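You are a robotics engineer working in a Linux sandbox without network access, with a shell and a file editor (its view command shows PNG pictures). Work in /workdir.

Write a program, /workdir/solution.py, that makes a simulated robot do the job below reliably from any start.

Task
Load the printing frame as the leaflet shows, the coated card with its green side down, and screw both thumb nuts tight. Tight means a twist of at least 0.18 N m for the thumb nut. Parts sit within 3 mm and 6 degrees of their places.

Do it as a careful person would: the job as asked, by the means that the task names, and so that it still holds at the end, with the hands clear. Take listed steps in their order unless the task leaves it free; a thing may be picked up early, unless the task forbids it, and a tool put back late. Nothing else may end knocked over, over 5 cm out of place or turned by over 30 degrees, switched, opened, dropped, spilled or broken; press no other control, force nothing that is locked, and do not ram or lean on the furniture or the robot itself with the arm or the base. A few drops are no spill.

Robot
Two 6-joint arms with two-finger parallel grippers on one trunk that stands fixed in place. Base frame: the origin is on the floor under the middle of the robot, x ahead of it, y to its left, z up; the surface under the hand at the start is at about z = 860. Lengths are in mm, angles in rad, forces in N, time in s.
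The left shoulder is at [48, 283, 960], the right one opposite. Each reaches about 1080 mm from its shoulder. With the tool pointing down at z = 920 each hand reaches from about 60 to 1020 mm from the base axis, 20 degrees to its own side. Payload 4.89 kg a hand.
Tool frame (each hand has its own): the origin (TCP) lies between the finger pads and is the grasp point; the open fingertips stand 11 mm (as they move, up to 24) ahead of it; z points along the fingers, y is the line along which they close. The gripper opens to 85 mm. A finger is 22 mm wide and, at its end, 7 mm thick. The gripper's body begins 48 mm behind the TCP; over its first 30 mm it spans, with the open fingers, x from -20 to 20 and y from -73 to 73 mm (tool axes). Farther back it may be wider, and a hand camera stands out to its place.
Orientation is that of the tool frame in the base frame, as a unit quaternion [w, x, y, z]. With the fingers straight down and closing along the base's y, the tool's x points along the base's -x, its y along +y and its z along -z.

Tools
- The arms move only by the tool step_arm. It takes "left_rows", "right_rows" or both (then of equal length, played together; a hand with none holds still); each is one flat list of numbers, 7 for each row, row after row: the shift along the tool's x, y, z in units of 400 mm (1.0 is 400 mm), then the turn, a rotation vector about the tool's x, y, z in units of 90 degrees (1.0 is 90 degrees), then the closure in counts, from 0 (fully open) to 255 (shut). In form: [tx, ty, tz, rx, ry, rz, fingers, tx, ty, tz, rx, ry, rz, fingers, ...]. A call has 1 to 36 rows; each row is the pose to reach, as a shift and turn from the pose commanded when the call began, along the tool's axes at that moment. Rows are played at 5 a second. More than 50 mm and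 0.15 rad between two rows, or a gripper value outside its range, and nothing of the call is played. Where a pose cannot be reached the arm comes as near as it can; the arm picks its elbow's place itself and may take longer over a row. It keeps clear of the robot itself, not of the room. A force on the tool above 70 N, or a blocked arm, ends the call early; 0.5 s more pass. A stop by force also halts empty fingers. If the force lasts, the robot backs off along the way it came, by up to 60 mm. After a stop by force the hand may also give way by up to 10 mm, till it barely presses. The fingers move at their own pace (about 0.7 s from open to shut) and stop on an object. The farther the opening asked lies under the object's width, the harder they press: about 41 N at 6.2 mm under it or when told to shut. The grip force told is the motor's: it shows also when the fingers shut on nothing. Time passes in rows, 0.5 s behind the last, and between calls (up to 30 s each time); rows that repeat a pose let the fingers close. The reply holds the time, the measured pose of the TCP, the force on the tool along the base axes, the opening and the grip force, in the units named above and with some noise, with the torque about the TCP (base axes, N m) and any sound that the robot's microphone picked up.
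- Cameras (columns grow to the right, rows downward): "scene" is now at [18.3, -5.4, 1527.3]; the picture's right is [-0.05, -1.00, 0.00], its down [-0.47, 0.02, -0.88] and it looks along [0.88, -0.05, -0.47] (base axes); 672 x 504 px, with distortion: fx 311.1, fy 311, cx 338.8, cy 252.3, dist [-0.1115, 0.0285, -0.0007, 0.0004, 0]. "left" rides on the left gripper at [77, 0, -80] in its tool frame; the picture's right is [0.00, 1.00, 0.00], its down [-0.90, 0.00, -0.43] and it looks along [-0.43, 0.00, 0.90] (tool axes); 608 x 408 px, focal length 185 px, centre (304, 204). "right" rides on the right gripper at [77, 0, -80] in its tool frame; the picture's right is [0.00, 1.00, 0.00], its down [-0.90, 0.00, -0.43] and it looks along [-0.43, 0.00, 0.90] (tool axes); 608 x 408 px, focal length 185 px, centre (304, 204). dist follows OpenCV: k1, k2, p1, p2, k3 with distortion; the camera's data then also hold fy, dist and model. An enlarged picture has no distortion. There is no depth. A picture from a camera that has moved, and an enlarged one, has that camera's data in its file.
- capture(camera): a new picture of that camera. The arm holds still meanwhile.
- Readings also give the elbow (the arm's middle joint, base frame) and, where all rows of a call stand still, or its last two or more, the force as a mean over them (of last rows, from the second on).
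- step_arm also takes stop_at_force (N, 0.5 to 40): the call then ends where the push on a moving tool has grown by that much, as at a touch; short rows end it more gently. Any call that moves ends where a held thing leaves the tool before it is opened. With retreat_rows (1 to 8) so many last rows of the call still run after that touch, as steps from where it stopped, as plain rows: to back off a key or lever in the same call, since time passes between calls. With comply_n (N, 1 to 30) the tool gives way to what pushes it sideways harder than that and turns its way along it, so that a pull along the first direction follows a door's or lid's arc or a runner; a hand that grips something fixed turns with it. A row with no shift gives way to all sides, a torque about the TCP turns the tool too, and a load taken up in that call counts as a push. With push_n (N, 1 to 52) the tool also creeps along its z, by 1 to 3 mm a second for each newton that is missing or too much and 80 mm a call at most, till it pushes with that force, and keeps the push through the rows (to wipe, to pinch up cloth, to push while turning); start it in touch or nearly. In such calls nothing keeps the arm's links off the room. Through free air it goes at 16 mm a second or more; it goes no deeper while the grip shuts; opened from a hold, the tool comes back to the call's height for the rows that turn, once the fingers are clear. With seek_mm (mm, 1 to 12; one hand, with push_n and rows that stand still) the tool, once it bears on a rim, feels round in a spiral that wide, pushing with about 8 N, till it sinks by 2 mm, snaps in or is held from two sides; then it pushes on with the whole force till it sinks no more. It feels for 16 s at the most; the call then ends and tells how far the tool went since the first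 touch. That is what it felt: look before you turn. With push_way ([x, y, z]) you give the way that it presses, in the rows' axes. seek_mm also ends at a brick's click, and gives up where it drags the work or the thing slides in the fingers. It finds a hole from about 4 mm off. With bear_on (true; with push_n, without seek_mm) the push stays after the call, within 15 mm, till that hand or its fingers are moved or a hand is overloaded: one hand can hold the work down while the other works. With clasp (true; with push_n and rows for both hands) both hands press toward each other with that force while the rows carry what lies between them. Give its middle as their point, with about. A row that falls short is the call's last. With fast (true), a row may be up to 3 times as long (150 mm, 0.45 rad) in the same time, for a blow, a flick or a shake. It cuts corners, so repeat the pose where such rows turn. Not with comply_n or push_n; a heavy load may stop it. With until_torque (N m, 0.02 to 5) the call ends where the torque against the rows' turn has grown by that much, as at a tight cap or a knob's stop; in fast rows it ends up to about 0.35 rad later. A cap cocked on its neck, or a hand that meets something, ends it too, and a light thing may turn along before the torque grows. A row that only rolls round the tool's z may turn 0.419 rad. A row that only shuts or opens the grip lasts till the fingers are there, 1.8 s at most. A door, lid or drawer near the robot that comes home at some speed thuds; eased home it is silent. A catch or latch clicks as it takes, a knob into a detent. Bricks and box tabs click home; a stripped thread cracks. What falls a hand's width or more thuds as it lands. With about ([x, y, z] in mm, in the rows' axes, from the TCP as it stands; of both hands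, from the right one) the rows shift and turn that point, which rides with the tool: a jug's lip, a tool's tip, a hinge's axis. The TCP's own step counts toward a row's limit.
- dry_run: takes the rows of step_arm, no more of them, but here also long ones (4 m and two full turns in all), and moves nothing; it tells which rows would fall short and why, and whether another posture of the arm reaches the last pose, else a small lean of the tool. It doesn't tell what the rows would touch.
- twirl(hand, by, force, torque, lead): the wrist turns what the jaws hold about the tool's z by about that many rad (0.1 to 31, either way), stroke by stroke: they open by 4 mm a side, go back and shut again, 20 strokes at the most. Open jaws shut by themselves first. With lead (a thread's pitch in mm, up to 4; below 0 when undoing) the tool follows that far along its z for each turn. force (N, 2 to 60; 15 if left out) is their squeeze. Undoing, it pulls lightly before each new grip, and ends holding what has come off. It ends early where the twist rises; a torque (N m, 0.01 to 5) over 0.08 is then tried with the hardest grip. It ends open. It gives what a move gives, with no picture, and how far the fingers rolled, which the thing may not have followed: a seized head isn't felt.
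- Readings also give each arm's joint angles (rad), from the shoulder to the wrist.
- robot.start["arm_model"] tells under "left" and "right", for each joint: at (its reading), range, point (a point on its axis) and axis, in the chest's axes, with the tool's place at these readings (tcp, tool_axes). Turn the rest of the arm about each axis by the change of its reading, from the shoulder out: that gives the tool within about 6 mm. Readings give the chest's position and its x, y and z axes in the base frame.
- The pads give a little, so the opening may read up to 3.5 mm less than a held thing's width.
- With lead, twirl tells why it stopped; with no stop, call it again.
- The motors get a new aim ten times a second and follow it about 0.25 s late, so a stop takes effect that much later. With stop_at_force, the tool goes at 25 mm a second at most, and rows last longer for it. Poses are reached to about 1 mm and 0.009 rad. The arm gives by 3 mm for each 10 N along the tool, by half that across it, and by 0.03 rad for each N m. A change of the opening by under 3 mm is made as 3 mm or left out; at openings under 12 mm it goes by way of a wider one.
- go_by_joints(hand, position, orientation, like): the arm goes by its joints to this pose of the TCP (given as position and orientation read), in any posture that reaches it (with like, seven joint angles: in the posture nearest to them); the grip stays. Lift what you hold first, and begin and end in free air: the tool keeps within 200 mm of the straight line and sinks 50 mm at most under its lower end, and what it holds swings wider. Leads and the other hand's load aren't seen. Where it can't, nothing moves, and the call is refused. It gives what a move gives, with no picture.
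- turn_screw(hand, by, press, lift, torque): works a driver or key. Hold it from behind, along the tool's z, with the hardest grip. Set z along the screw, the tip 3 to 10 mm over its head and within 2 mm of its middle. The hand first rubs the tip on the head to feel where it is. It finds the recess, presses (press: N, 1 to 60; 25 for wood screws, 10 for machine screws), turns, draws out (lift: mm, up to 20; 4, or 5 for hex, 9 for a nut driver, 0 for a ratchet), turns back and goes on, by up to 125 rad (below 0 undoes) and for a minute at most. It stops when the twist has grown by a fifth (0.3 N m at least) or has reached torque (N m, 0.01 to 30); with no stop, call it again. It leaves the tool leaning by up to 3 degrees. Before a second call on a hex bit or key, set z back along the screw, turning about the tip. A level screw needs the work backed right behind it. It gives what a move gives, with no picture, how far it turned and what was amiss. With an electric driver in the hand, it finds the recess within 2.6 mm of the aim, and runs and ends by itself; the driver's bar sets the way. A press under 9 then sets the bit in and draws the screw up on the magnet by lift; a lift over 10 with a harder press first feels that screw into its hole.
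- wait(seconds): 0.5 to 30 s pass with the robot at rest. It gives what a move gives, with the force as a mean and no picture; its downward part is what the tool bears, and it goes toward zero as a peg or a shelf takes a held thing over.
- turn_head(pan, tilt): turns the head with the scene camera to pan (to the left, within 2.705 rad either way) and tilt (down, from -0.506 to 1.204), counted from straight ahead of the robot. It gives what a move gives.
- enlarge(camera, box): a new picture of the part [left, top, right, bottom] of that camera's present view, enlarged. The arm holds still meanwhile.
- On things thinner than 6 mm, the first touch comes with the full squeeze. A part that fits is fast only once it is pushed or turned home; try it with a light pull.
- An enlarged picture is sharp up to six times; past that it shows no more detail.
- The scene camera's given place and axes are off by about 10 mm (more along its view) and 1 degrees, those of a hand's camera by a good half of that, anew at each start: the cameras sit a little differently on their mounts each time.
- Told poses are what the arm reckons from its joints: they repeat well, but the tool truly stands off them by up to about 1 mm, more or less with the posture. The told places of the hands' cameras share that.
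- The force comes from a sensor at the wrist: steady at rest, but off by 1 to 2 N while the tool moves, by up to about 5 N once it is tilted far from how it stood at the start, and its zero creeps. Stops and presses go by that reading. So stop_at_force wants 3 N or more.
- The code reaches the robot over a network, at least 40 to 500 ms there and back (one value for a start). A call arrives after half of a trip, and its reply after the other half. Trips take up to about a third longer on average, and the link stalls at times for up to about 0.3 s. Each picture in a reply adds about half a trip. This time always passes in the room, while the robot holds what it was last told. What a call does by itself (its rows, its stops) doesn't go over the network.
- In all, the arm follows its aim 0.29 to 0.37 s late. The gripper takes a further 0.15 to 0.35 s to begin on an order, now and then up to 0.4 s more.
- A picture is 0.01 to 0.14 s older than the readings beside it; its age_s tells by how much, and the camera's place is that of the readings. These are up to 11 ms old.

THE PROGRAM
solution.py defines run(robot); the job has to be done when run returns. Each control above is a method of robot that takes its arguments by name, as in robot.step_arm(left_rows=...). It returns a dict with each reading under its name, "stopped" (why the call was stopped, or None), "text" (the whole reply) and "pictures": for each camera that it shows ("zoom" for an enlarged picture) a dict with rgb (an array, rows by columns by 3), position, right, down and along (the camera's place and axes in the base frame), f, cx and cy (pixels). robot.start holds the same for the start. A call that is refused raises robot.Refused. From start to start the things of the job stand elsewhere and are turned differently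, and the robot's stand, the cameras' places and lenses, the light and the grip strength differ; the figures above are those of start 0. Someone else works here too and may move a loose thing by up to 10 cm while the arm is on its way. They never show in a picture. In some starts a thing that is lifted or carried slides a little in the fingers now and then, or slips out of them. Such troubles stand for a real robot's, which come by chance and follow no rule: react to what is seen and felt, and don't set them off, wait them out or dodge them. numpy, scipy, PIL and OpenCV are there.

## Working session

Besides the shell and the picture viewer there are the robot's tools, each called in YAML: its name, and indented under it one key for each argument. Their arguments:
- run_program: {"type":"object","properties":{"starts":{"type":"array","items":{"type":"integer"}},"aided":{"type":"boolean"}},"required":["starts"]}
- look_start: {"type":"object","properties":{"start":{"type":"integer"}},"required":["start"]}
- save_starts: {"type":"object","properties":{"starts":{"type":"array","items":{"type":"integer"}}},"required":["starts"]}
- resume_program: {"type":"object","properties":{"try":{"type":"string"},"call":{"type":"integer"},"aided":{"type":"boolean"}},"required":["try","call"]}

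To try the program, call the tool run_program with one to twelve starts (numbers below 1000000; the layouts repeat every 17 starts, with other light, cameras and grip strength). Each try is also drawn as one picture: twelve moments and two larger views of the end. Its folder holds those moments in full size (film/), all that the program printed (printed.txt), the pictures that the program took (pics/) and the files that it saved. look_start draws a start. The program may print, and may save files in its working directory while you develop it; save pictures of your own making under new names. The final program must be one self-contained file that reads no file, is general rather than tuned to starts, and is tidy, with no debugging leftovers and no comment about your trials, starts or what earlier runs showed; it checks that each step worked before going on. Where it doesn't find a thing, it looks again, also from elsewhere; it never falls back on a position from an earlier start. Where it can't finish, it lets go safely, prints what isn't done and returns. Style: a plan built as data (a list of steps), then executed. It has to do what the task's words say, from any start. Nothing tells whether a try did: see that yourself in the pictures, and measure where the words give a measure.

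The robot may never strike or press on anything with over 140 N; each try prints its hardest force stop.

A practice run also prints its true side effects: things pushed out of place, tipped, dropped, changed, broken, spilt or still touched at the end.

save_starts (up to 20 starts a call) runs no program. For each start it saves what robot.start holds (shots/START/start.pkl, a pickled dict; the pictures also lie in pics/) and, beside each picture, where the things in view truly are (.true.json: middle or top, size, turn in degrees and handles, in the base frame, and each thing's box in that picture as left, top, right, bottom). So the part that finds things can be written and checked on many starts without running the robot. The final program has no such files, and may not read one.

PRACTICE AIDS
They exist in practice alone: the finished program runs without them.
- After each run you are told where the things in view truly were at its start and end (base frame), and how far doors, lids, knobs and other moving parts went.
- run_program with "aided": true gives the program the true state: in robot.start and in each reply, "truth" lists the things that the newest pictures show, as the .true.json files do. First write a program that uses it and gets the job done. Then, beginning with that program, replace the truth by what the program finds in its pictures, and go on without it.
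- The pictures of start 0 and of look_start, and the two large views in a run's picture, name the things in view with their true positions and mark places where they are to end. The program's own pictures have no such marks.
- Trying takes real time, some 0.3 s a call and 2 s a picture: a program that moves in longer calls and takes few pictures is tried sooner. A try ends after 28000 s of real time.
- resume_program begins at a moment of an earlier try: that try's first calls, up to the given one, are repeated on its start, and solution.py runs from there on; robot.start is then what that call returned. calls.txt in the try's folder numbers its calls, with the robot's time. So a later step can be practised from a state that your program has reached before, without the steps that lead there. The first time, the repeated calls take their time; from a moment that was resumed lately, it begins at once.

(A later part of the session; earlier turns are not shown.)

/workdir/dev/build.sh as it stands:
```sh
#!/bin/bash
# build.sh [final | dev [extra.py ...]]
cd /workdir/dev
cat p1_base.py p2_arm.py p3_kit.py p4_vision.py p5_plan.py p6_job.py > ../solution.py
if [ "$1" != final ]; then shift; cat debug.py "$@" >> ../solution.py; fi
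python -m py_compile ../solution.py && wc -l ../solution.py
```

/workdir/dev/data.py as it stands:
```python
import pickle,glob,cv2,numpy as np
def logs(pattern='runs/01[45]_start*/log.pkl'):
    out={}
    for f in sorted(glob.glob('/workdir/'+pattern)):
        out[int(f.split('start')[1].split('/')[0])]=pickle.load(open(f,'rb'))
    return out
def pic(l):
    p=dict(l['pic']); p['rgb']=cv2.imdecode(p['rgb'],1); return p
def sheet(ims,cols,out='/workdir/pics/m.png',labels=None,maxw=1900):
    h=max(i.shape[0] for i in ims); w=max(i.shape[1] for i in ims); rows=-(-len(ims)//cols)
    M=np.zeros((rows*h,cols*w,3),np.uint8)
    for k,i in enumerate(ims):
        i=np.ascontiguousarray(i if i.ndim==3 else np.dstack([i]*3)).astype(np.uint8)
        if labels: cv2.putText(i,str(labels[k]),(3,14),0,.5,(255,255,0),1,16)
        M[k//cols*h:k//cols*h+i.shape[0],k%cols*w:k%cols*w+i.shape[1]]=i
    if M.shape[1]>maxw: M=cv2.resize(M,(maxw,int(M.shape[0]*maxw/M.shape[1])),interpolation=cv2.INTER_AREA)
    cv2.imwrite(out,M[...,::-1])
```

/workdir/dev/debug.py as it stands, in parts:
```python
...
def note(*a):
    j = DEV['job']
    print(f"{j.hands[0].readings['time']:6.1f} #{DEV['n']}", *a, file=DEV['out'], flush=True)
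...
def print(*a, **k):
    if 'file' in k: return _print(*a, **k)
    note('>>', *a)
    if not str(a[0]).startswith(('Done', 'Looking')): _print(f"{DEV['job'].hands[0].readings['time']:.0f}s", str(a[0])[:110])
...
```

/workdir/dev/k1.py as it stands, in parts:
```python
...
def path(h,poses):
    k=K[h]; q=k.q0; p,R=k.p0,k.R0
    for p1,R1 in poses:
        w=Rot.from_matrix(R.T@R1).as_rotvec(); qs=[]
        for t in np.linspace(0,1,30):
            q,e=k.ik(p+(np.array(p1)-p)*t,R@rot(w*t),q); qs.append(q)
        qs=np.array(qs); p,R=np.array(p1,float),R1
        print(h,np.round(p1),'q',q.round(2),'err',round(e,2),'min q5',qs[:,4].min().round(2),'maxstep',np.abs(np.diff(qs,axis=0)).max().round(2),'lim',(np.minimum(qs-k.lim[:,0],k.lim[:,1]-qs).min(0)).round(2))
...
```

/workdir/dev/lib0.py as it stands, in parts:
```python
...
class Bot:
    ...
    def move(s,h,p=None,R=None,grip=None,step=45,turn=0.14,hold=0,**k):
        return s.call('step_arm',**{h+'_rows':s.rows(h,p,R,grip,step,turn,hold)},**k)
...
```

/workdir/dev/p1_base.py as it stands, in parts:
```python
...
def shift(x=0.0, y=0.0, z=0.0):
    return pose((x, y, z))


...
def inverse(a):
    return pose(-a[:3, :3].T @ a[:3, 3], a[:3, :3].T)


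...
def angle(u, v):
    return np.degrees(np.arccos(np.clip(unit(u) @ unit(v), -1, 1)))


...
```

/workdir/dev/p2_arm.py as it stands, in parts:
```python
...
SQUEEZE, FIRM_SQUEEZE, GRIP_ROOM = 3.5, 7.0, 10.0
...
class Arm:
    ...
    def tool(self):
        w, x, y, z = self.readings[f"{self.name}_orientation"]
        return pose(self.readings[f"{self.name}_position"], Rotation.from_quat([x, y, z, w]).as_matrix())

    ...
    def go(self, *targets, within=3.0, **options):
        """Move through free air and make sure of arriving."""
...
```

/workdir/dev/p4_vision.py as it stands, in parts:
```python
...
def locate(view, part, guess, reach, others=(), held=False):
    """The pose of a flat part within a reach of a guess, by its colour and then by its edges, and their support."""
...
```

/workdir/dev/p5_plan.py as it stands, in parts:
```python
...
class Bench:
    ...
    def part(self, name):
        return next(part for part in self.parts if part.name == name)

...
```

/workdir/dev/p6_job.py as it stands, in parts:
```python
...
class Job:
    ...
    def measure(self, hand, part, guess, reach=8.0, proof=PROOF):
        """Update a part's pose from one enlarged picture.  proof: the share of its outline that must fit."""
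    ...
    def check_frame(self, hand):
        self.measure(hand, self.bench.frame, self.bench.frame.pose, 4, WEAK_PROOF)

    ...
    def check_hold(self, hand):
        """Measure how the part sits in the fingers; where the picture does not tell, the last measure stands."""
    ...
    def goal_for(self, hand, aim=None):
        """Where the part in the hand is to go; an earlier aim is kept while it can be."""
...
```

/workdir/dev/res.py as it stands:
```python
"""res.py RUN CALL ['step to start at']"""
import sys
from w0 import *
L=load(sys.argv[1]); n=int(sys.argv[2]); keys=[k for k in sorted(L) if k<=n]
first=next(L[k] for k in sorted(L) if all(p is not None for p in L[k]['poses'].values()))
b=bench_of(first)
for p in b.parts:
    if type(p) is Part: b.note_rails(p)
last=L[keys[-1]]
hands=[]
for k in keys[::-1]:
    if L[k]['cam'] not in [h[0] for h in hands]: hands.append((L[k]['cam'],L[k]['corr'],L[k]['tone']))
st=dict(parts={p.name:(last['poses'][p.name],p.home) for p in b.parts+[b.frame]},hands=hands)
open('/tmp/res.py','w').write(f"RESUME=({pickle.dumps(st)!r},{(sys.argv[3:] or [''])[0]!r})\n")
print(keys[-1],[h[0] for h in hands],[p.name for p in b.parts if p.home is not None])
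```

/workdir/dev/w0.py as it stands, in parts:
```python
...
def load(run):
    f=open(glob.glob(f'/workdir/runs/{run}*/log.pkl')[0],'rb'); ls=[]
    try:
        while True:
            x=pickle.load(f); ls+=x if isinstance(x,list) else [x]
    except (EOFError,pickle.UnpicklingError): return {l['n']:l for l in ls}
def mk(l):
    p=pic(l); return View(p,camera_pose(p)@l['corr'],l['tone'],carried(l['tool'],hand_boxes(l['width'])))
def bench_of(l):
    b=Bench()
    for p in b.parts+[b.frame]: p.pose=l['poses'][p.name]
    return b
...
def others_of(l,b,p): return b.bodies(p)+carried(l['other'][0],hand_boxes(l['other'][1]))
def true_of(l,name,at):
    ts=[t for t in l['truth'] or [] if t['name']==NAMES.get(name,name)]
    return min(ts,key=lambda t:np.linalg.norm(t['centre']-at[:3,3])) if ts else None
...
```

View /workdir/pics/m.png

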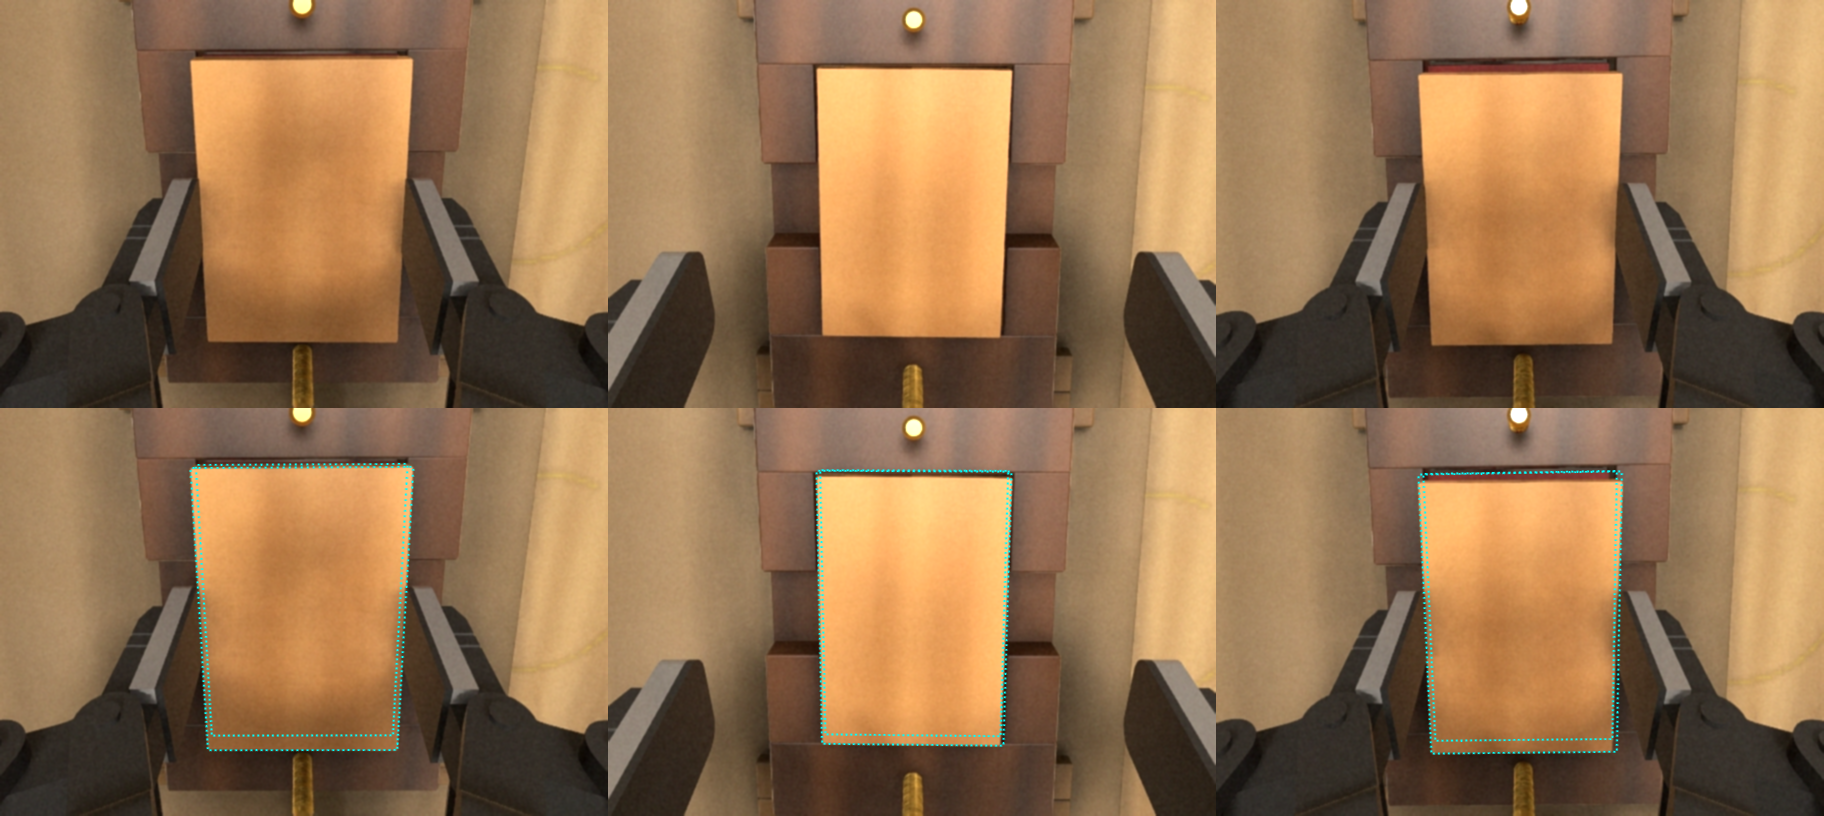

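```bash
cd /workdir/runs; for r in 16 1009; do n=$(grep -n "does not go into" 027_start$r/dev.txt | head -1 | cut -d: -f1); sed -n "$((n-27)),$((n+14))p" 027_start$r/dev.txt | cut -c1-150; echo; done
```

```text
 269.7 #128   r sees felt pad [ 730.7 -336.4  879.7] yaw -0.1 tilt 0.2 | err [ 0.7 -1.4  0.7] yaw 0 tilt 0 [1.0, 1.0]
 269.7 #128 grip right off [ 0.  0. -3.] toolz [ -0.  -0. -10.] cam [ 0. 10. -0.] (0.8s)
 273.2 #130   r sees felt pad [ 730.7 -336.3  879.8] yaw -0.1 tilt 0.3 | err [ 0.7 -1.3  0.8] yaw 0 tilt 0 [1.0, 1.0]
 278.1 #132   feel False left [-0.4 -0.1  0.2] F [ 0.2 -0.4  0.1]
 280.8 #134   grasped 55.9 9.0 short by [-0.3 -0.  -0.2]
 280.8 #134   goal seat [825.1 -71.7 880.3] 0 hold [ 0.1  0.  16.7]
 284.5 #136   r sees felt pad [825.5 -71.5 924.8] yaw 0.2 tilt 0.2 | err [ 0.5 -1.5  0.8] yaw 0 tilt 1 [1.0, 1.0]
 284.5 #137   r sees frame [825.5 -71.9 885.5] yaw 0.0 tilt 0.0 | err [ 0.5 -1.9 -1.5] yaw 0 tilt 0 [0.89]
 284.5 #137   goal seat [825.5 -71.9 881. ] 0 hold [-0.5  0.9 16.5]
 287.3 #139   r sees felt pad [825.2 -71.4 894. ] yaw 0.1 tilt 0.3 | err [ 1.2 -1.4  0. ] yaw 0 tilt 1 [1.0, 1.0]
 287.3 #140   r sees frame [825.6 -71.8 885.4] yaw -0.0 tilt 0.0 | err [ 0.6 -1.8 -1.6] yaw 0 tilt 0 [0.88]
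 287.3 #140   goal seat [825.6 -71.8 880.9] -0 hold [-0.2  0.8 16.8]
 294.9 #145   feel True left [-0.1 -0.3  8.3] F [ 0.9 -0.2 -0.8]
 299.1 #148   feel True left [ 0.2 -0.3  7.2] F [ 0.8 -0.4  0.4]
 307.1 #154   feel True left [0.1 0.5 7.3] F [ 0.7 -0.4 -0.8]
 312.7 #158   feel True left [0.  0.2 7. ] F [ 0.1  0.  -0.8]
 316.9 #161   feel True left [0.2 0.  7.2] F [1.6 0.  0.2]
 322.2 #165   feel True left [0.4 0.  9.7] F [0.3 0.  0.6]
 326.1 #168   feel True left [-0.3  0.3  9.4] F [ 0.7  0.7 -0.2]
 330.1 #171   feel True left [-0.5  0.1  7.4] F [ 0.8 -0.5  0.5]
 334.2 #174   feel True left [ 0.1 -0.   7.3] F [ 0.8 -0.3  0. ]
 338.3 #177   feel True left [0.2 0.4 7.8] F [ 0.6 -1.  -0.1]
 342.5 #180   feel True left [0.2 0.1 7.5] F [1.7 0.  0.4]
 346.5 #183   feel True left [-0.4  0.5  8.1] F [ 1.  -0.1  0.2]
 350.7 #186   feel True left [-0.   0.8  7.3] F [ 1.2 -0.3 -0.2]
 355.9 #190   feel True left [-0.2  0.7  9.2] F [ 0.9  0.9 -0.2]
 359.9 #193   feel True left [0.  0.4 8.6] F [ 0.6  0.1 -1.3]
 361.2 #194 >> Setback: the felt pad does not go into its place.
 362.7 #195   feel True left [ 0.1  0.3 43.2] F [ 1.1 -0.3 -0.5]
 365.9 #197 == lay in the felt pad
 368.1 #199   r sees frame [824.8 -72.3 884.7] yaw -0.3 tilt 0.0 | err [-0.2 -1.3 -2.3] yaw 0 tilt 0 [0.79]
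 368.1 #200   r sees felt pad [826.6 -72.5 886. ] yaw -0.3 tilt 1.5 | err [ 0.6 -1.5  2. ] yaw 0 tilt 6 [0.97, 0.98]
 368.1 #200 grip right off [ 0.  0. -3.] toolz [  0.3   0.  -10. ] cam [ -0.1 -10.   -0. ] (0.6s)
 377.1 #203   r sees frame [825.2 -72.2 886.1] yaw -0.4 tilt 0.0 | err [ 0.2 -1.2 -0.9] yaw 0 tilt 0 [0.88]
 377.1 #204   r sees felt pad [826.9 -72.4 885.3] yaw 0.2 tilt 1.4 | err [ 0.9 -1.4  1.3] yaw 0 tilt 6 [0.92, 0.92]
 377.1 #204 grip right off [ 0.  0. -3.] toolz [  0.    0.2 -10. ] cam [  0.  -10.   -0.2] (2.0s)
 385.4 #207   feel True left [0.4 0.  3. ] F [ 0.5  0.3 -1.4]
 388.6 #209   grasp FAILED the fingers missed the felt pad
 388.6 #209   pick_up FAILED the fingers missed the felt pad
 388.6 #209 >> Setback: the fingers missed the felt pad.
 391.7 #211 == lay in the felt pad
 399.2 #214   r sees frame [824.7 -72.5 884.9] yaw 0.0 tilt 0.0 | err [ 0.7 -1.5 -2.1] yaw 0 tilt 0 [0.75]

 447.4 #200   r sees felt pad [ 748.3 -189.9  882.2] yaw -0.0 tilt 5.5 | err [1.3 0.1 0.2] yaw 0 tilt 6 [1.0]
 447.4 #200 grip right off [ 0.  0. -3.] toolz [ -0.1   0.9 -10. ] cam [ -0.  -10.   -0.9] (0.8s)
 453.5 #202   r sees felt pad [ 748.6 -190.4  882.1] yaw 0.2 tilt 5.3 | err [ 1.6 -0.4  0.1] yaw 0 tilt 6 [0.9, 0.9]
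 458.1 #204   feel False left [ 0.4 -0.1  0.1] F [0.5 0.  0.7]
 461.3 #206   grasped 55.9 13.8 short by [ 0.3  0.1 -0.4]
 461.3 #206   goal seat [826.1  28.9 879.6] 0 hold [ 0.1  0.  16.6]
 464.7 #208   r sees felt pad [828.8  29.  923.2] yaw -0.9 tilt 0.2 | err [ 0.8 -1.  -0.8] yaw -1 tilt 1 [0.98, 0.98]
 464.7 #209   r sees frame [826.2  29.1 885.4] yaw -0.0 tilt 0.0 | err [ 1.2 -0.9 -1.6] yaw 0 tilt 0 [0.89]
 464.7 #209   goal seat [826.2  29.1 880.9] -0 hold [ 0.2 -1.5 16.7]
 468.0 #211   r sees felt pad [826.2  28.6 893.6] yaw -0.0 tilt 0.2 | err [ 1.2 -0.4 -0.4] yaw 0 tilt 0 [0.9, 0.97]
 468.0 #212   r sees frame [825.5  29.3 885.2] yaw 0.3 tilt 0.0 | err [ 0.5 -0.7 -1.8] yaw 0 tilt 0 [0.79]
 468.0 #212   goal seat [825.5  29.3 880.7] 0 hold [ 0.2 -0.9 16.6]
 474.4 #215   feel True left [0.7 0.3 7. ] F [ 0.7  0.  -0.3]
 483.6 #221   feel True left [-0.5 -0.5  6.9] F [-0.2 -0.3  0.5]
 489.6 #225   feel True left [0.2 0.1 7.5] F [ 0.8 -0.2  1.7]
 498.8 #231   feel True left [0.  0.3 7.5] F [ 0.2 -0.7  1.1]
 503.4 #234   feel True left [-0.   0.   7.3] F [1.4 0.4 0.3]
 508.0 #237   feel True left [0.  0.  7.4] F [0.4 0.4 0.4]
 512.8 #240   feel True left [-0.2  0.1  6.9] F [0.4 0.9 0. ]
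 521.9 #246   feel True left [0.  0.6 7.8] F [ 0.3 -0.1  0.7]
 528.3 #250   feel True left [-0.1  0.8  8.2] F [0.5 0.3 0.2]
 533.0 #253   feel True left [0.5 0.6 8.1] F [0.3 0.3 0.3]
 537.8 #256   feel True left [ 0.6 -0.1  7.4] F [1.3 0.7 1. ]
 542.4 #259   feel True left [-0.3  0.3  7.8] F [0.5 0.6 1.2]
 547.3 #262   feel True left [0.1 0.3 8.2] F [0.9 0.8 0.5]
 551.7 #265   feel True left [0.1 0.5 8.9] F [0.3 0.7 0.6]
 556.4 #268   feel True left [-0.4  0.1  8.6] F [1.  0.6 0.8]
 557.8 #269 >> Setback: the felt pad does not go into its place.
 559.4 #270   feel True left [-0.2  0.  45.3] F [1.1 0.6 0.6]
 562.9 #272 == lay in the felt pad
 570.8 #275   r sees frame [826.   28.9 883.9] yaw 0.1 tilt 0.0 | err [ 1.  -1.1 -3.1] yaw 0 tilt 0 [0.81]
 570.8 #276   r sees felt pad [826.6  27.3 883.9] yaw 0.8 tilt 4.3 | err [ 0.6 -0.7 -0.1] yaw 1 tilt 4 [0.88, 1.0]
 570.8 #276 grip right off [ 0.   2.  -1.9] toolz [-0.1  1.3 -9.9] cam [-0.1  9.9  1.3] (3.8s)
 578.5 #278   r sees frame [826.2  29.  884.3] yaw 0.1 tilt 0.0 | err [ 1.2 -1.  -2.7] yaw 0 tilt 0 [0.8]
 578.5 #279   r sees felt pad [826.7  27.7 883.7] yaw 0.8 tilt 4.6 | err [ 0.7 -0.3 -0.3] yaw 1 tilt 4 [1.0, 1.0]
 584.6 #281   feel False left [ 0.   0.3 -0.3] F [0.6 0.4 0.8]
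 587.6 #283   grasped 55.9 13.6 short by [-0.7 -0.2 -0.1]
 587.6 #283   goal seat [826.2  29.  879.8] 0 hold [-1.3  0.  17.6]
 589.7 #285   r sees felt pad [827.8  28.4 924.9] yaw -0.7 tilt 0.5 | err [ 0.8 -0.6 -1.1] yaw -1 tilt 1 [0.86, 0.99]
 589.7 #286   r sees frame [826.7  28.9 884.7] yaw -0.1 tilt 0.0 | err [ 0.7 -1.1 -2.3] yaw 0 tilt 0 [0.8]
 589.7 #286   goal seat [826.7  28.9 880.2] -0 hold [-1.6  1.5 17.1]
 593.1 #288   r sees felt pad [826.9  29.2 893. ] yaw -0.2 tilt 0.2 | err [ 0.9 -0.8 -1. ] yaw 0 tilt 0 [0.94, 0.99]
```

```bash
cd /workdir/dev; sed -n 135,146p ../runs/027_start16/calls.txt | cut -c1-200; cat > x_rim.py <<'E'

def probe(j):
    hand = j.hands[0]; part = j.bench.part('felt pad'); rb = hand.robot
    hand.load, hand.hold = part, inverse(hand.tool) @ part.pose
    hand.opening = 56 - SQUEEZE
    j.check_hold(hand); j.check_frame(hand)
    goal = j.goal_for(hand); target = goal.pose @ inverse(hand.hold)
    def rd(tag):
        r = rb.wait(seconds=0.5); hand.readings.update(r)
        t = {x['name']: x for x in r.get('truth') or []}
        note(tag, 'off', ((hand.tool - target)[:3, 3] * 10).round() / 10, 'F', hand.force, 'M*100', np.array(r[hand.name + '_moment']) * 100, 'w', hand.width)
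    for aside in [(0, 0), (-0.9, 0), (0.9, 0), (0, 0.9), (0, -0.9), (-1.8, 0), (1.8, 0)]:
        hand.go(shift(*aside, goal.entry + 3) @ target, within=0.6)
        rd(f'above {aside}')
        s = hand.move(shift(*aside, -1.5) @ target, step=2, step_angle=2.0, stop_at_force=4)
        note(str(s)[:200]); rd('stopped')
        if hand.tool[2, 3] - target[2, 3] > 3:
            z = hand.tool[2, 3] - target[2, 3]
            for dz in (1, 2):
                hand.move(shift(*aside, z - dz) @ target); rd(f'pressed {dz}')
            j.measure(hand, part, hand.tool @ hand.hold, 8, 0.3)
        hand.move(shift(z=4) @ hand.tool)
PLAN = [('probe', probe)]
E
python res.py 027_start16 140 probe; ./build.sh dev /tmp/res.py x_rim.py
```

```text
135 284.5 s step_arm
136 284.7 s enlarge
137 285.4 s enlarge
138 287.3 s step_arm
139 287.5 s enlarge
140 288.1 s enlarge
141 289.6 s step_arm
142 290.9 s step_arm
143 292.2 s step_arm
144 293.4 s step_arm
145 294.9 s step_arm
146 296.1 s step_arm
140 ['right', 'left'] ['glass pane', 'negative', 'felt pad', 'pressure back', 'pressure bar']
1612 ../solution.py
```

```bash
cd /workdir/dev; cat > w11.py <<'E'
"""regression of plate fits on logged pictures: w11.py TAG [part-name filter]"""
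from w0 import *
import os
tag=sys.argv[1]; flt=sys.argv[2] if len(sys.argv)>2 else ''
for extra in sys.argv[3:]: exec(open(extra).read())
out={}
for run in sorted(glob.glob('/workdir/runs/027_*')):
    run=os.path.basename(run); L=load(run+'/..//'+run) if False else load(run+'/../'+run); seen={}
    for n in sorted(L):
        l=L[n]
        if not l['ctx'] or l['pic']['f']<190: continue
        name,guess,reach=l['ctx']
        if 'nut' in name or name=='frame' or flt not in name or n<40: continue
        seen[name]=seen.get(name,0)+1
        if seen[name]>(14 if 'back' not in name else 40): continue
        t=true_of(l,name,guess)
        if not t: continue
        b=bench_of(l); p=b.part(name); v=mk(l)
        held=abs(l['width']-p.size[0])<2 or abs(l['other'][1]-p.size[0])<2
        try: at,s=locate(v,p,guess,reach,others_of(l,b,p),held)
        except Trouble: continue
        tilt=angle(at[:3,2],Z); tt=t['tilt']
        out[run,n]=(name,l['cam'],at[:3,3]-t['centre'],min(tilt,180-tilt)-min(tt,180-tt),s,at,held)
pickle.dump(out,open(f'/tmp/reg_{tag}.pkl','wb'))
E
nohup python w11.py base > /tmp/w11.out 2>&1 &
```

```text
(no output)
```

resume_program:
  try: "027_start16"
  call: 140
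  aided: true

```text
start 16: the program ran to its end; ended at 368 s after 64 calls; force stops 0; side effects: cf felt is still touched; picture: runs/028_start16/film.png
truly, at the start (base frame, mm): glass pane middle [835.0, 175.0, 879.0], turned -90.0 degrees; fern negative middle [730.0, 60.0, 879.0], turned -90.0 degrees; coated card middle [730.0, 175.0, 879.0], turned -90.0 degrees; felt pad middle [730.0, -335.0, 879.0], turned -90.0 degrees; pressure back middle [730.0, -215.0, 881.0], turned -90.0 degrees; pressure bar middle [840.0, -240.0, 880.0], turned -90.0 degrees; thumb nut middle [888.0, -358.0, 875.0], turned -9.0 degrees; thumb nut middle [885.0, -433.0, 867.0], turned 18.0 degrees; yellow t-shirt middle [742.0, 370.0, 892.0], its own corners (two of the hem, then the upper outer ends) [[686.0, 332.0, 861.0], [726.0, 353.0, 861.0], [822.0, 322.0, 865.0], [703.0, 461.0, 861.0]], the middle of its top edge [818.0, 417.0, 869.0], 23% lying open
truly, at the end (base frame, mm): coated card middle [824.0, -70.0, 878.0], turned -90.0 degrees; felt pad middle [826.0, -71.0, 888.0], turned -91.0 degrees; pressure back middle [730.0, -215.0, 881.0], turned -90.0 degrees; pressure bar middle [840.0, -240.0, 880.0], turned -90.0 degrees; thumb nut middle [888.0, -358.0, 875.0], turned -8.0 degrees; thumb nut middle [885.0, -433.0, 867.0], turned 18.0 degrees; printing frame middle [824.0, -70.0, 887.0], turned -90.0 degrees; printing frame parts board middle [780.0, -80.0, 869.0], turned -90.0 degrees; painting bench top left drawer middle [777.0, 80.0, 730.0], slid to 0.0 (shut 0.0, open 601.0); printing frame leaflet middle [1072.0, -44.0, 993.0], turned -104.0 degrees; painting bench bottom left drawer middle [777.0, 80.0, 612.0], slid to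 0.0 (shut 0.0, open 601.0); rinsing jar middle [990.0, -370.0, 910.0], turned 90.0 degrees; painting bench top right drawer middle [777.0, -380.0, 730.0], slid to 0.0 (shut 0.0, open 601.0); ultrasonic run key middle [971.0, 258.0, 890.0], slid to -0.0 (shut 0.0, open 4.0); yellow t-shirt middle [742.0, 370.0, 892.0], its own corners (two of the hem, then the upper outer ends) [[686.0, 332.0, 861.0], [726.0, 353.0, 861.0], [822.0, 322.0, 865.0], [703.0, 461.0, 861.0]], the middle of its top edge [818.0, 417.0, 869.0], 23% lying open; airbrush colour cup middle [880.0, 310.0, 876.0], turned 90.0 degrees
truly, parts that move: ultrasonic run key slides from 0 (shut) to 4 (open) mm: -0 at the start, -0 to -0 on the way, -0 at the end; painting bench top left drawer slides from 0 (shut) to 601 (open) mm: 0 at the start, 0 to 0 on the way, 0 at the end; painting bench top right drawer slides from 0 (shut) to 601 (open) mm: 0 at the start, 0 to 0 on the way, 0 at the end; painting bench bottom right drawer slides from 0 (shut) to 601 (open) mm: 0 at the start, 0 to 0 on the way, 0 at the end; painting bench bottom left drawer slides from 0 (shut) to 601 (open) mm: 0 at the start, 0 to 0 on the way, 0 at the end
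end 368.0 calls 62 cpu 5
```

```bash
cd /workdir/runs; cut -c1-210 028_start16/dev.txt; cat /tmp/w11.out; ls /tmp/reg_*; pgrep -af w11
```

```text
 288.1 #0 >> Done: restore.
 288.1 #1   r sees felt pad [825.1 -71.4 894.2] yaw 0.2 tilt 0.3 | err [ 1.1 -1.4  0.2] yaw 0 tilt 1 [1.0, 1.0]
 288.1 #2   r sees frame [825.4 -71.7 885.6] yaw -0.0 tilt 0.0 | err [ 0.4 -1.7 -1.4] yaw 0 tilt 0 [0.9]
 288.1 #2   goal seat [825.4 -71.7 881.1] -0 hold [-0.3  0.8 16.6]
 295.2 #6 above (0, 0) off [-0.4  0.1  8.7] F [ 0.6  0.6 -0.2] M*100 [-8.  8.  0.] w 55.9
 297.5 #7 stopped in row 7 (right hand): the force on the tool changed by as much as was asked; the commanded pose now lies on the row's line, as far along as the tool got
 298.7 #8 stopped off [-0.1  0.2  1. ] F [0.8 0.2 0.2] M*100 [-1. 13.  1.] w 55.9
 302.4 #11 above (-0.9, 0) off [-0.7 -0.2  8.6] F [ 0.8  0.2 -0.2] M*100 [-4. 11. -1.] w 55.9
 304.8 #12 stopped in row 7 (right hand): the force on the tool changed by as much as was asked; the commanded pose now lies on the row's line, as far along as the tool got
 306.0 #13 stopped off [-0.7 -0.1  0.7] F [ 0.4 -0.2  0.5] M*100 [3. 7. 1.] w 55.9
 309.8 #16 above (0.9, 0) off [ 1.2 -0.2  8.6] F [-0.8  0.2 -0.9] M*100 [0. 1. 1.] w 55.9
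 311.5 #17 stopped in row 5 (right hand): the force on the tool changed by as much as was asked; the commanded pose now lies on the row's line, as far along as the tool got
 312.7 #18 stopped off [ 1.1 -0.2  5.3] F [ 0.3  0.  -0.8] M*100 [ 0.  4. -1.] w 55.9
 315.2 #20 pressed 1 off [ 1.2 -0.3  4.4] F [ 0.   0.  -0.4] M*100 [ 0. -1. -1.] w 55.9
 317.6 #22 pressed 2 off [1.  0.8 3.4] F [ 0.4  0.5 -0.3] M*100 [-8.  5.  0.] w 55.9
 317.6 #23   r sees felt pad [826.5 -71.2 884.5] yaw -0.2 tilt 0.1 | err [ 0.5 -2.2  0.5] yaw 0 tilt 0 [0.88, 0.97]
 322.3 #26 above (0, 0.9) off [0.  0.9 9.4] F [ 0.6  0.5 -0.6] M*100 [-7.  8.  0.] w 55.9
 324.6 #27 stopped in row 7 (right hand): the force on the tool changed by as much as was asked; the commanded pose now lies on the row's line, as far along as the tool got
 325.8 #28 stopped off [-0.1  0.6  1. ] F [ 0.8 -0.4  0.1] M*100 [ 5. 12.  0.] w 55.9
 330.8 #32 above (0, -0.9) off [-0.4 -1.2  9.2] F [ 0.5  0.5 -0.6] M*100 [ 9.  7. -1.] w 55.9
 332.3 #33 stopped in row 4 (right hand): the force on the tool changed by as much as was asked; the commanded pose now lies on the row's line, as far along as the tool got
 333.5 #34 stopped off [ 0.5 -1.   8.2] F [ 0.9  0.2 -0.7] M*100 [-3. 13. -2.] w 55.9
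 336.0 #36 pressed 1 off [-0.4 -0.9  7.2] F [ 1.6  0.1 -0.1] M*100 [1. 5. 3.] w 55.9
 338.4 #38 pressed 2 off [ 0.7 -1.2  6.5] F [ 0.2 -0.2 -0.5] M*100 [ 5.  4. -2.] w 55.9
 338.4 #39   r sees felt pad [826.1 -72.6 887.9] yaw 0.2 tilt 0.7 | err [ 1.1 -1.6  0.9] yaw 0 tilt 1 [1.0, 1.0]
 344.2 #43 above (-1.8, 0) off [-1.2 -0.2  8.9] F [ 4.2 -1.4  0.1] M*100 [2. 8. 0.] w 55.9
 345.7 #44 stopped in row 3 (right hand): the force on the tool changed by as much as was asked; the commanded pose now lies on the row's line, as far along as the tool got
 346.9 #45 stopped off [-1.6 -0.1  8.9] F [ 4.8 -0.1 -1.1] M*100 [ 0.  8. -3.] w 55.9
 349.4 #47 pressed 1 off [-1.6 -0.1  8.8] F [ 7.1 -1.8  0.4] M*100 [-3.  6.  0.] w 55.9
 351.8 #49 pressed 2 off [-1.6  0.2  8.6] F [ 7.4 -1.4  3.7] M*100 [-9. 20.  5.] w 55.9
 351.8 #50   r sees felt pad [824.  -71.4 889.7] yaw -0.1 tilt 1.0 | err [ 1.  -1.4  0.7] yaw 0 tilt 1 [1.0, 1.0]
 358.3 #54 above (1.8, 0) off [ 1.4 -0.3  9. ] F [ 0.5  0.3 -0.6] M*100 [-5.  7. -1.] w 55.9
 359.9 #55 stopped in row 5 (right hand): the force on the tool changed by as much as was asked; the commanded pose now lies on the row's line, as far along as the tool got
 361.1 #56 stopped off [ 1.6 -0.3  6.5] F [ 0.3 -0.1 -0.3] M*100 [ 0.  3. -1.] w 55.9
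 363.6 #58 pressed 1 off [2.  0.6 6.2] F [ 0.7 -0.6  1.7] M*100 [ 4. -2. -3.] w 55.9
 366.1 #60 pressed 2 off [1.9 0.6 6.3] F [0.8 2.3 4.1] M*100 [ 3. -5.  5.] w 55.9
 366.1 #61   r sees felt pad [827.1 -71.3 887.6] yaw -0.5 tilt 0.1 | err [ 1.1 -1.3  0.6] yaw 0 tilt 1 [0.99, 1.0]
 368.0 #62 >> Done: probe.
/tmp/reg_base.pkl
```

```bash
cd /workdir/dev; cat > w12.py <<'E'
import pickle,sys,numpy as np,collections
np.set_printoptions(precision=1,suppress=True,linewidth=200)
base=pickle.load(open('/tmp/reg_base.pkl','rb'))
bias={}
for (run,n),v in base.items(): bias.setdefault((run,v[1]),[]).append(v[2])
bias={k:np.median(v,axis=0) for k,v in bias.items()}
for tag in sys.argv[1:]:
    out=pickle.load(open(f'/tmp/reg_{tag}.pkl','rb')); st=collections.defaultdict(list); bad=[]
    for (run,n),(name,cam,e,dt,s,at,held) in out.items():
        e=e-bias[run,cam]; gross=np.linalg.norm(e[:2])>1.7 or abs(e[2])>2 or abs(dt)>1.5
        st[name].append((np.linalg.norm(e[:2]),abs(e[2]),abs(dt),s,gross and s>0.55,s<0.72))
        if gross and s>0.55: bad.append(f"{run[9:]}#{n} {name.split()[-1]} {e} {dt:.1f} {s:.2f}{' H' if held else ''}")
    print(tag)
    for name,v in st.items():
        v=np.array(v,float); print(f"  {name:14} n {len(v)} xy {v[:,0].mean():.2f} z {v[:,1].mean():.2f} tilt {v[:,2].mean():.2f} sup {v[:,3].mean():.2f} gross {v[:,4].sum():.0f} weak {v[:,5].sum():.0f}")
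    if tag==sys.argv[-1]: print(' | '.join(bad))
E
python w12.py base
```

```text
base
  glass pane     n 103 xy 3.19 z 2.43 tilt 1.45 sup 0.93 gross 7 weak 11
  negative       n 92 xy 0.96 z 0.54 tilt 0.84 sup 0.93 gross 0 weak 2
  coated card    n 94 xy 0.77 z 0.49 tilt 0.68 sup 0.96 gross 1 weak 2
  felt pad       n 112 xy 0.50 z 0.35 tilt 0.58 sup 0.97 gross 8 weak 0
  pressure back  n 93 xy 0.92 z 0.44 tilt 1.04 sup 0.95 gross 17 weak 1
  pressure bar   n 49 xy 3.58 z 1.99 tilt 1.58 sup 0.90 gross 25 weak 4
10#154 pad [-0.   0.4 -0.4] -1.5 0.97 H | 1003#281 back [0.5 2.2 0.9] 2.2 0.92 | 1003#284 back [0.3 1.8 0.9] 2.2 0.95 | 1003#290 back [0.6 2.6 1.5] -1.4 0.85 H | 1003#293 back [0.5 1.6 1.2] -2.3 0.96 H | 1003#379 back [-0.1  2.9  2. ] 4.1 0.88 | 1003#416 back [-0.   2.7  1.5] 3.2 0.93 | 1003#419 back [-0.1  2.7  1.1] 3.4 0.94 | 1003#425 back [0.  1.3 0.9] -2.0 0.85 H | 1003#438 back [0.3 0.5 0.6] 1.8 0.94 | 1003#441 back [0.1 0.7 0.5] 1.9 0.97 | 1003#459 back [0.  1.6 0.9] 2.1 0.92 | 1003#480 back [-0.5  2.2  1.2] 2.4 0.95 | 1003#505 back [-0.5  2.1  1.4] 2.6 0.96 | 1003#531 bar [ 0.4  0.1 -1.8] 1.5 0.95 | 1003#533 bar [ 0.1 -0.3 -2. ] 1.3 0.96 | 1003#546 bar [ 0.6 -0.8 -4.4] -1.2 1.00 | 1003#552 bar [-0.1  0.2 -2.2] -1.3 0.95 | 1003#559 bar [-0.5 -0.6 -2.1] -1.6 0.90 H | 1003#562 bar [ 0.4 -0.8 -1.7] -1.8 0.95 H | 1003#572 bar [-0.4 -0.2 -2.9] 2.3 0.95 | 1004#55 pane [-16.8 -13.8  23.2] -14.7 0.78 | 1005#53 pane [ -0.4 -44.9  -0.8] 2.6 0.59 | 1008#51 pane [  1.2 -41.3   0.1] 4.5 0.60 | 1008#204 pad [0.  4.6 1.9] -5.1 0.75 | 1008#231 pad [-0.1  1.2  0.3] 1.7 0.98 | 1008#371 bar [ 0.   0.2 -2.5] 1.3 0.98 | 1008#398 bar [ 0.3 -0.3 -2.3] 1.8 0.96 H | 1008#410 bar [-0.  -0.1 -2.4] 1.9 0.99 | 1009#58 pane [  2.9   6.4 -21.4] -9.8 0.60 | 1009#343 bar [ 0.   0.1 -1.5]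 1.8 0.96 | 1009#346 bar [-0.   0.4 -2.1] 1.5 0.96 | 1009#364 bar [ 0.2  0.3 -2.8] 1.9 0.94 | 1009#384 bar [-0.  -0.3 -2.8] 2.7 0.99 | 1012#59 pane [ -9.1  14.7 -29.8] -22.1 0.64 | 1012#167 card [-0.  -1.9 -0.2] -1.1 0.92 H | 1012#207 pad [0.4 2.2 0.8] -2.5 0.80 | 1012#219 pad [ 0.6 -1.   0.7] -1.6 0.96 H | 1012#222 pad [ 0.3 -1.3  0.4] -1.7 0.97 H | 1012#265 back [-0.2  0.4 -0. ] -1.7 0.87 H | 1012#268 back [-0.4  0.1  0. ] -1.6 0.90 H | 1012#279 back [0.1 0.6 1.1] 2.1 0.91 | 1012#306 bar [ 0.2  0.  -2.2] 2.2 0.96 | 1012#309 bar [ 0.   0.6 -2.2] 1.8 0.98 | 1012#328 bar [-0.6  0.  -2.1] 1.2 1.00 | 1012#351 bar [-0.2 -0.8 -2.9] 2.3 0.94 | 1016#56 pane [  2.9  14.5 -40.3] -4.1 0.66 | 1016#59 pane [-0.9 -2.   1.6] -0.4 0.87 | 1017#299 bar [-0.1  0.1 -1.5] 1.5 0.96 | 1017#302 bar [-0.1  0.3 -2.1] 1.4 0.95 | 1017#313 bar [ 0.4 -0.1 -2.5] 2.3 1.00 | 16#200 pad [-0.  -0.3  1.5] -4.5 0.98 | 16#204 pad [ 0.4 -0.1  0.8] -4.6 0.92 | 16#243 back [0.1 1.7 1.3] 2.4 0.91 | 16#269 bar [-0.1  0.1 -1.9] 2.0 0.95 | 16#292 bar [-0.3  0.2 -2.8] 2.1 0.90 | 32#177 bar [-0.1 -0.  -1.5] 1.7 0.96 | 32#199 bar [ 0.1  0.2 -2.6] 2.6 1.00
```

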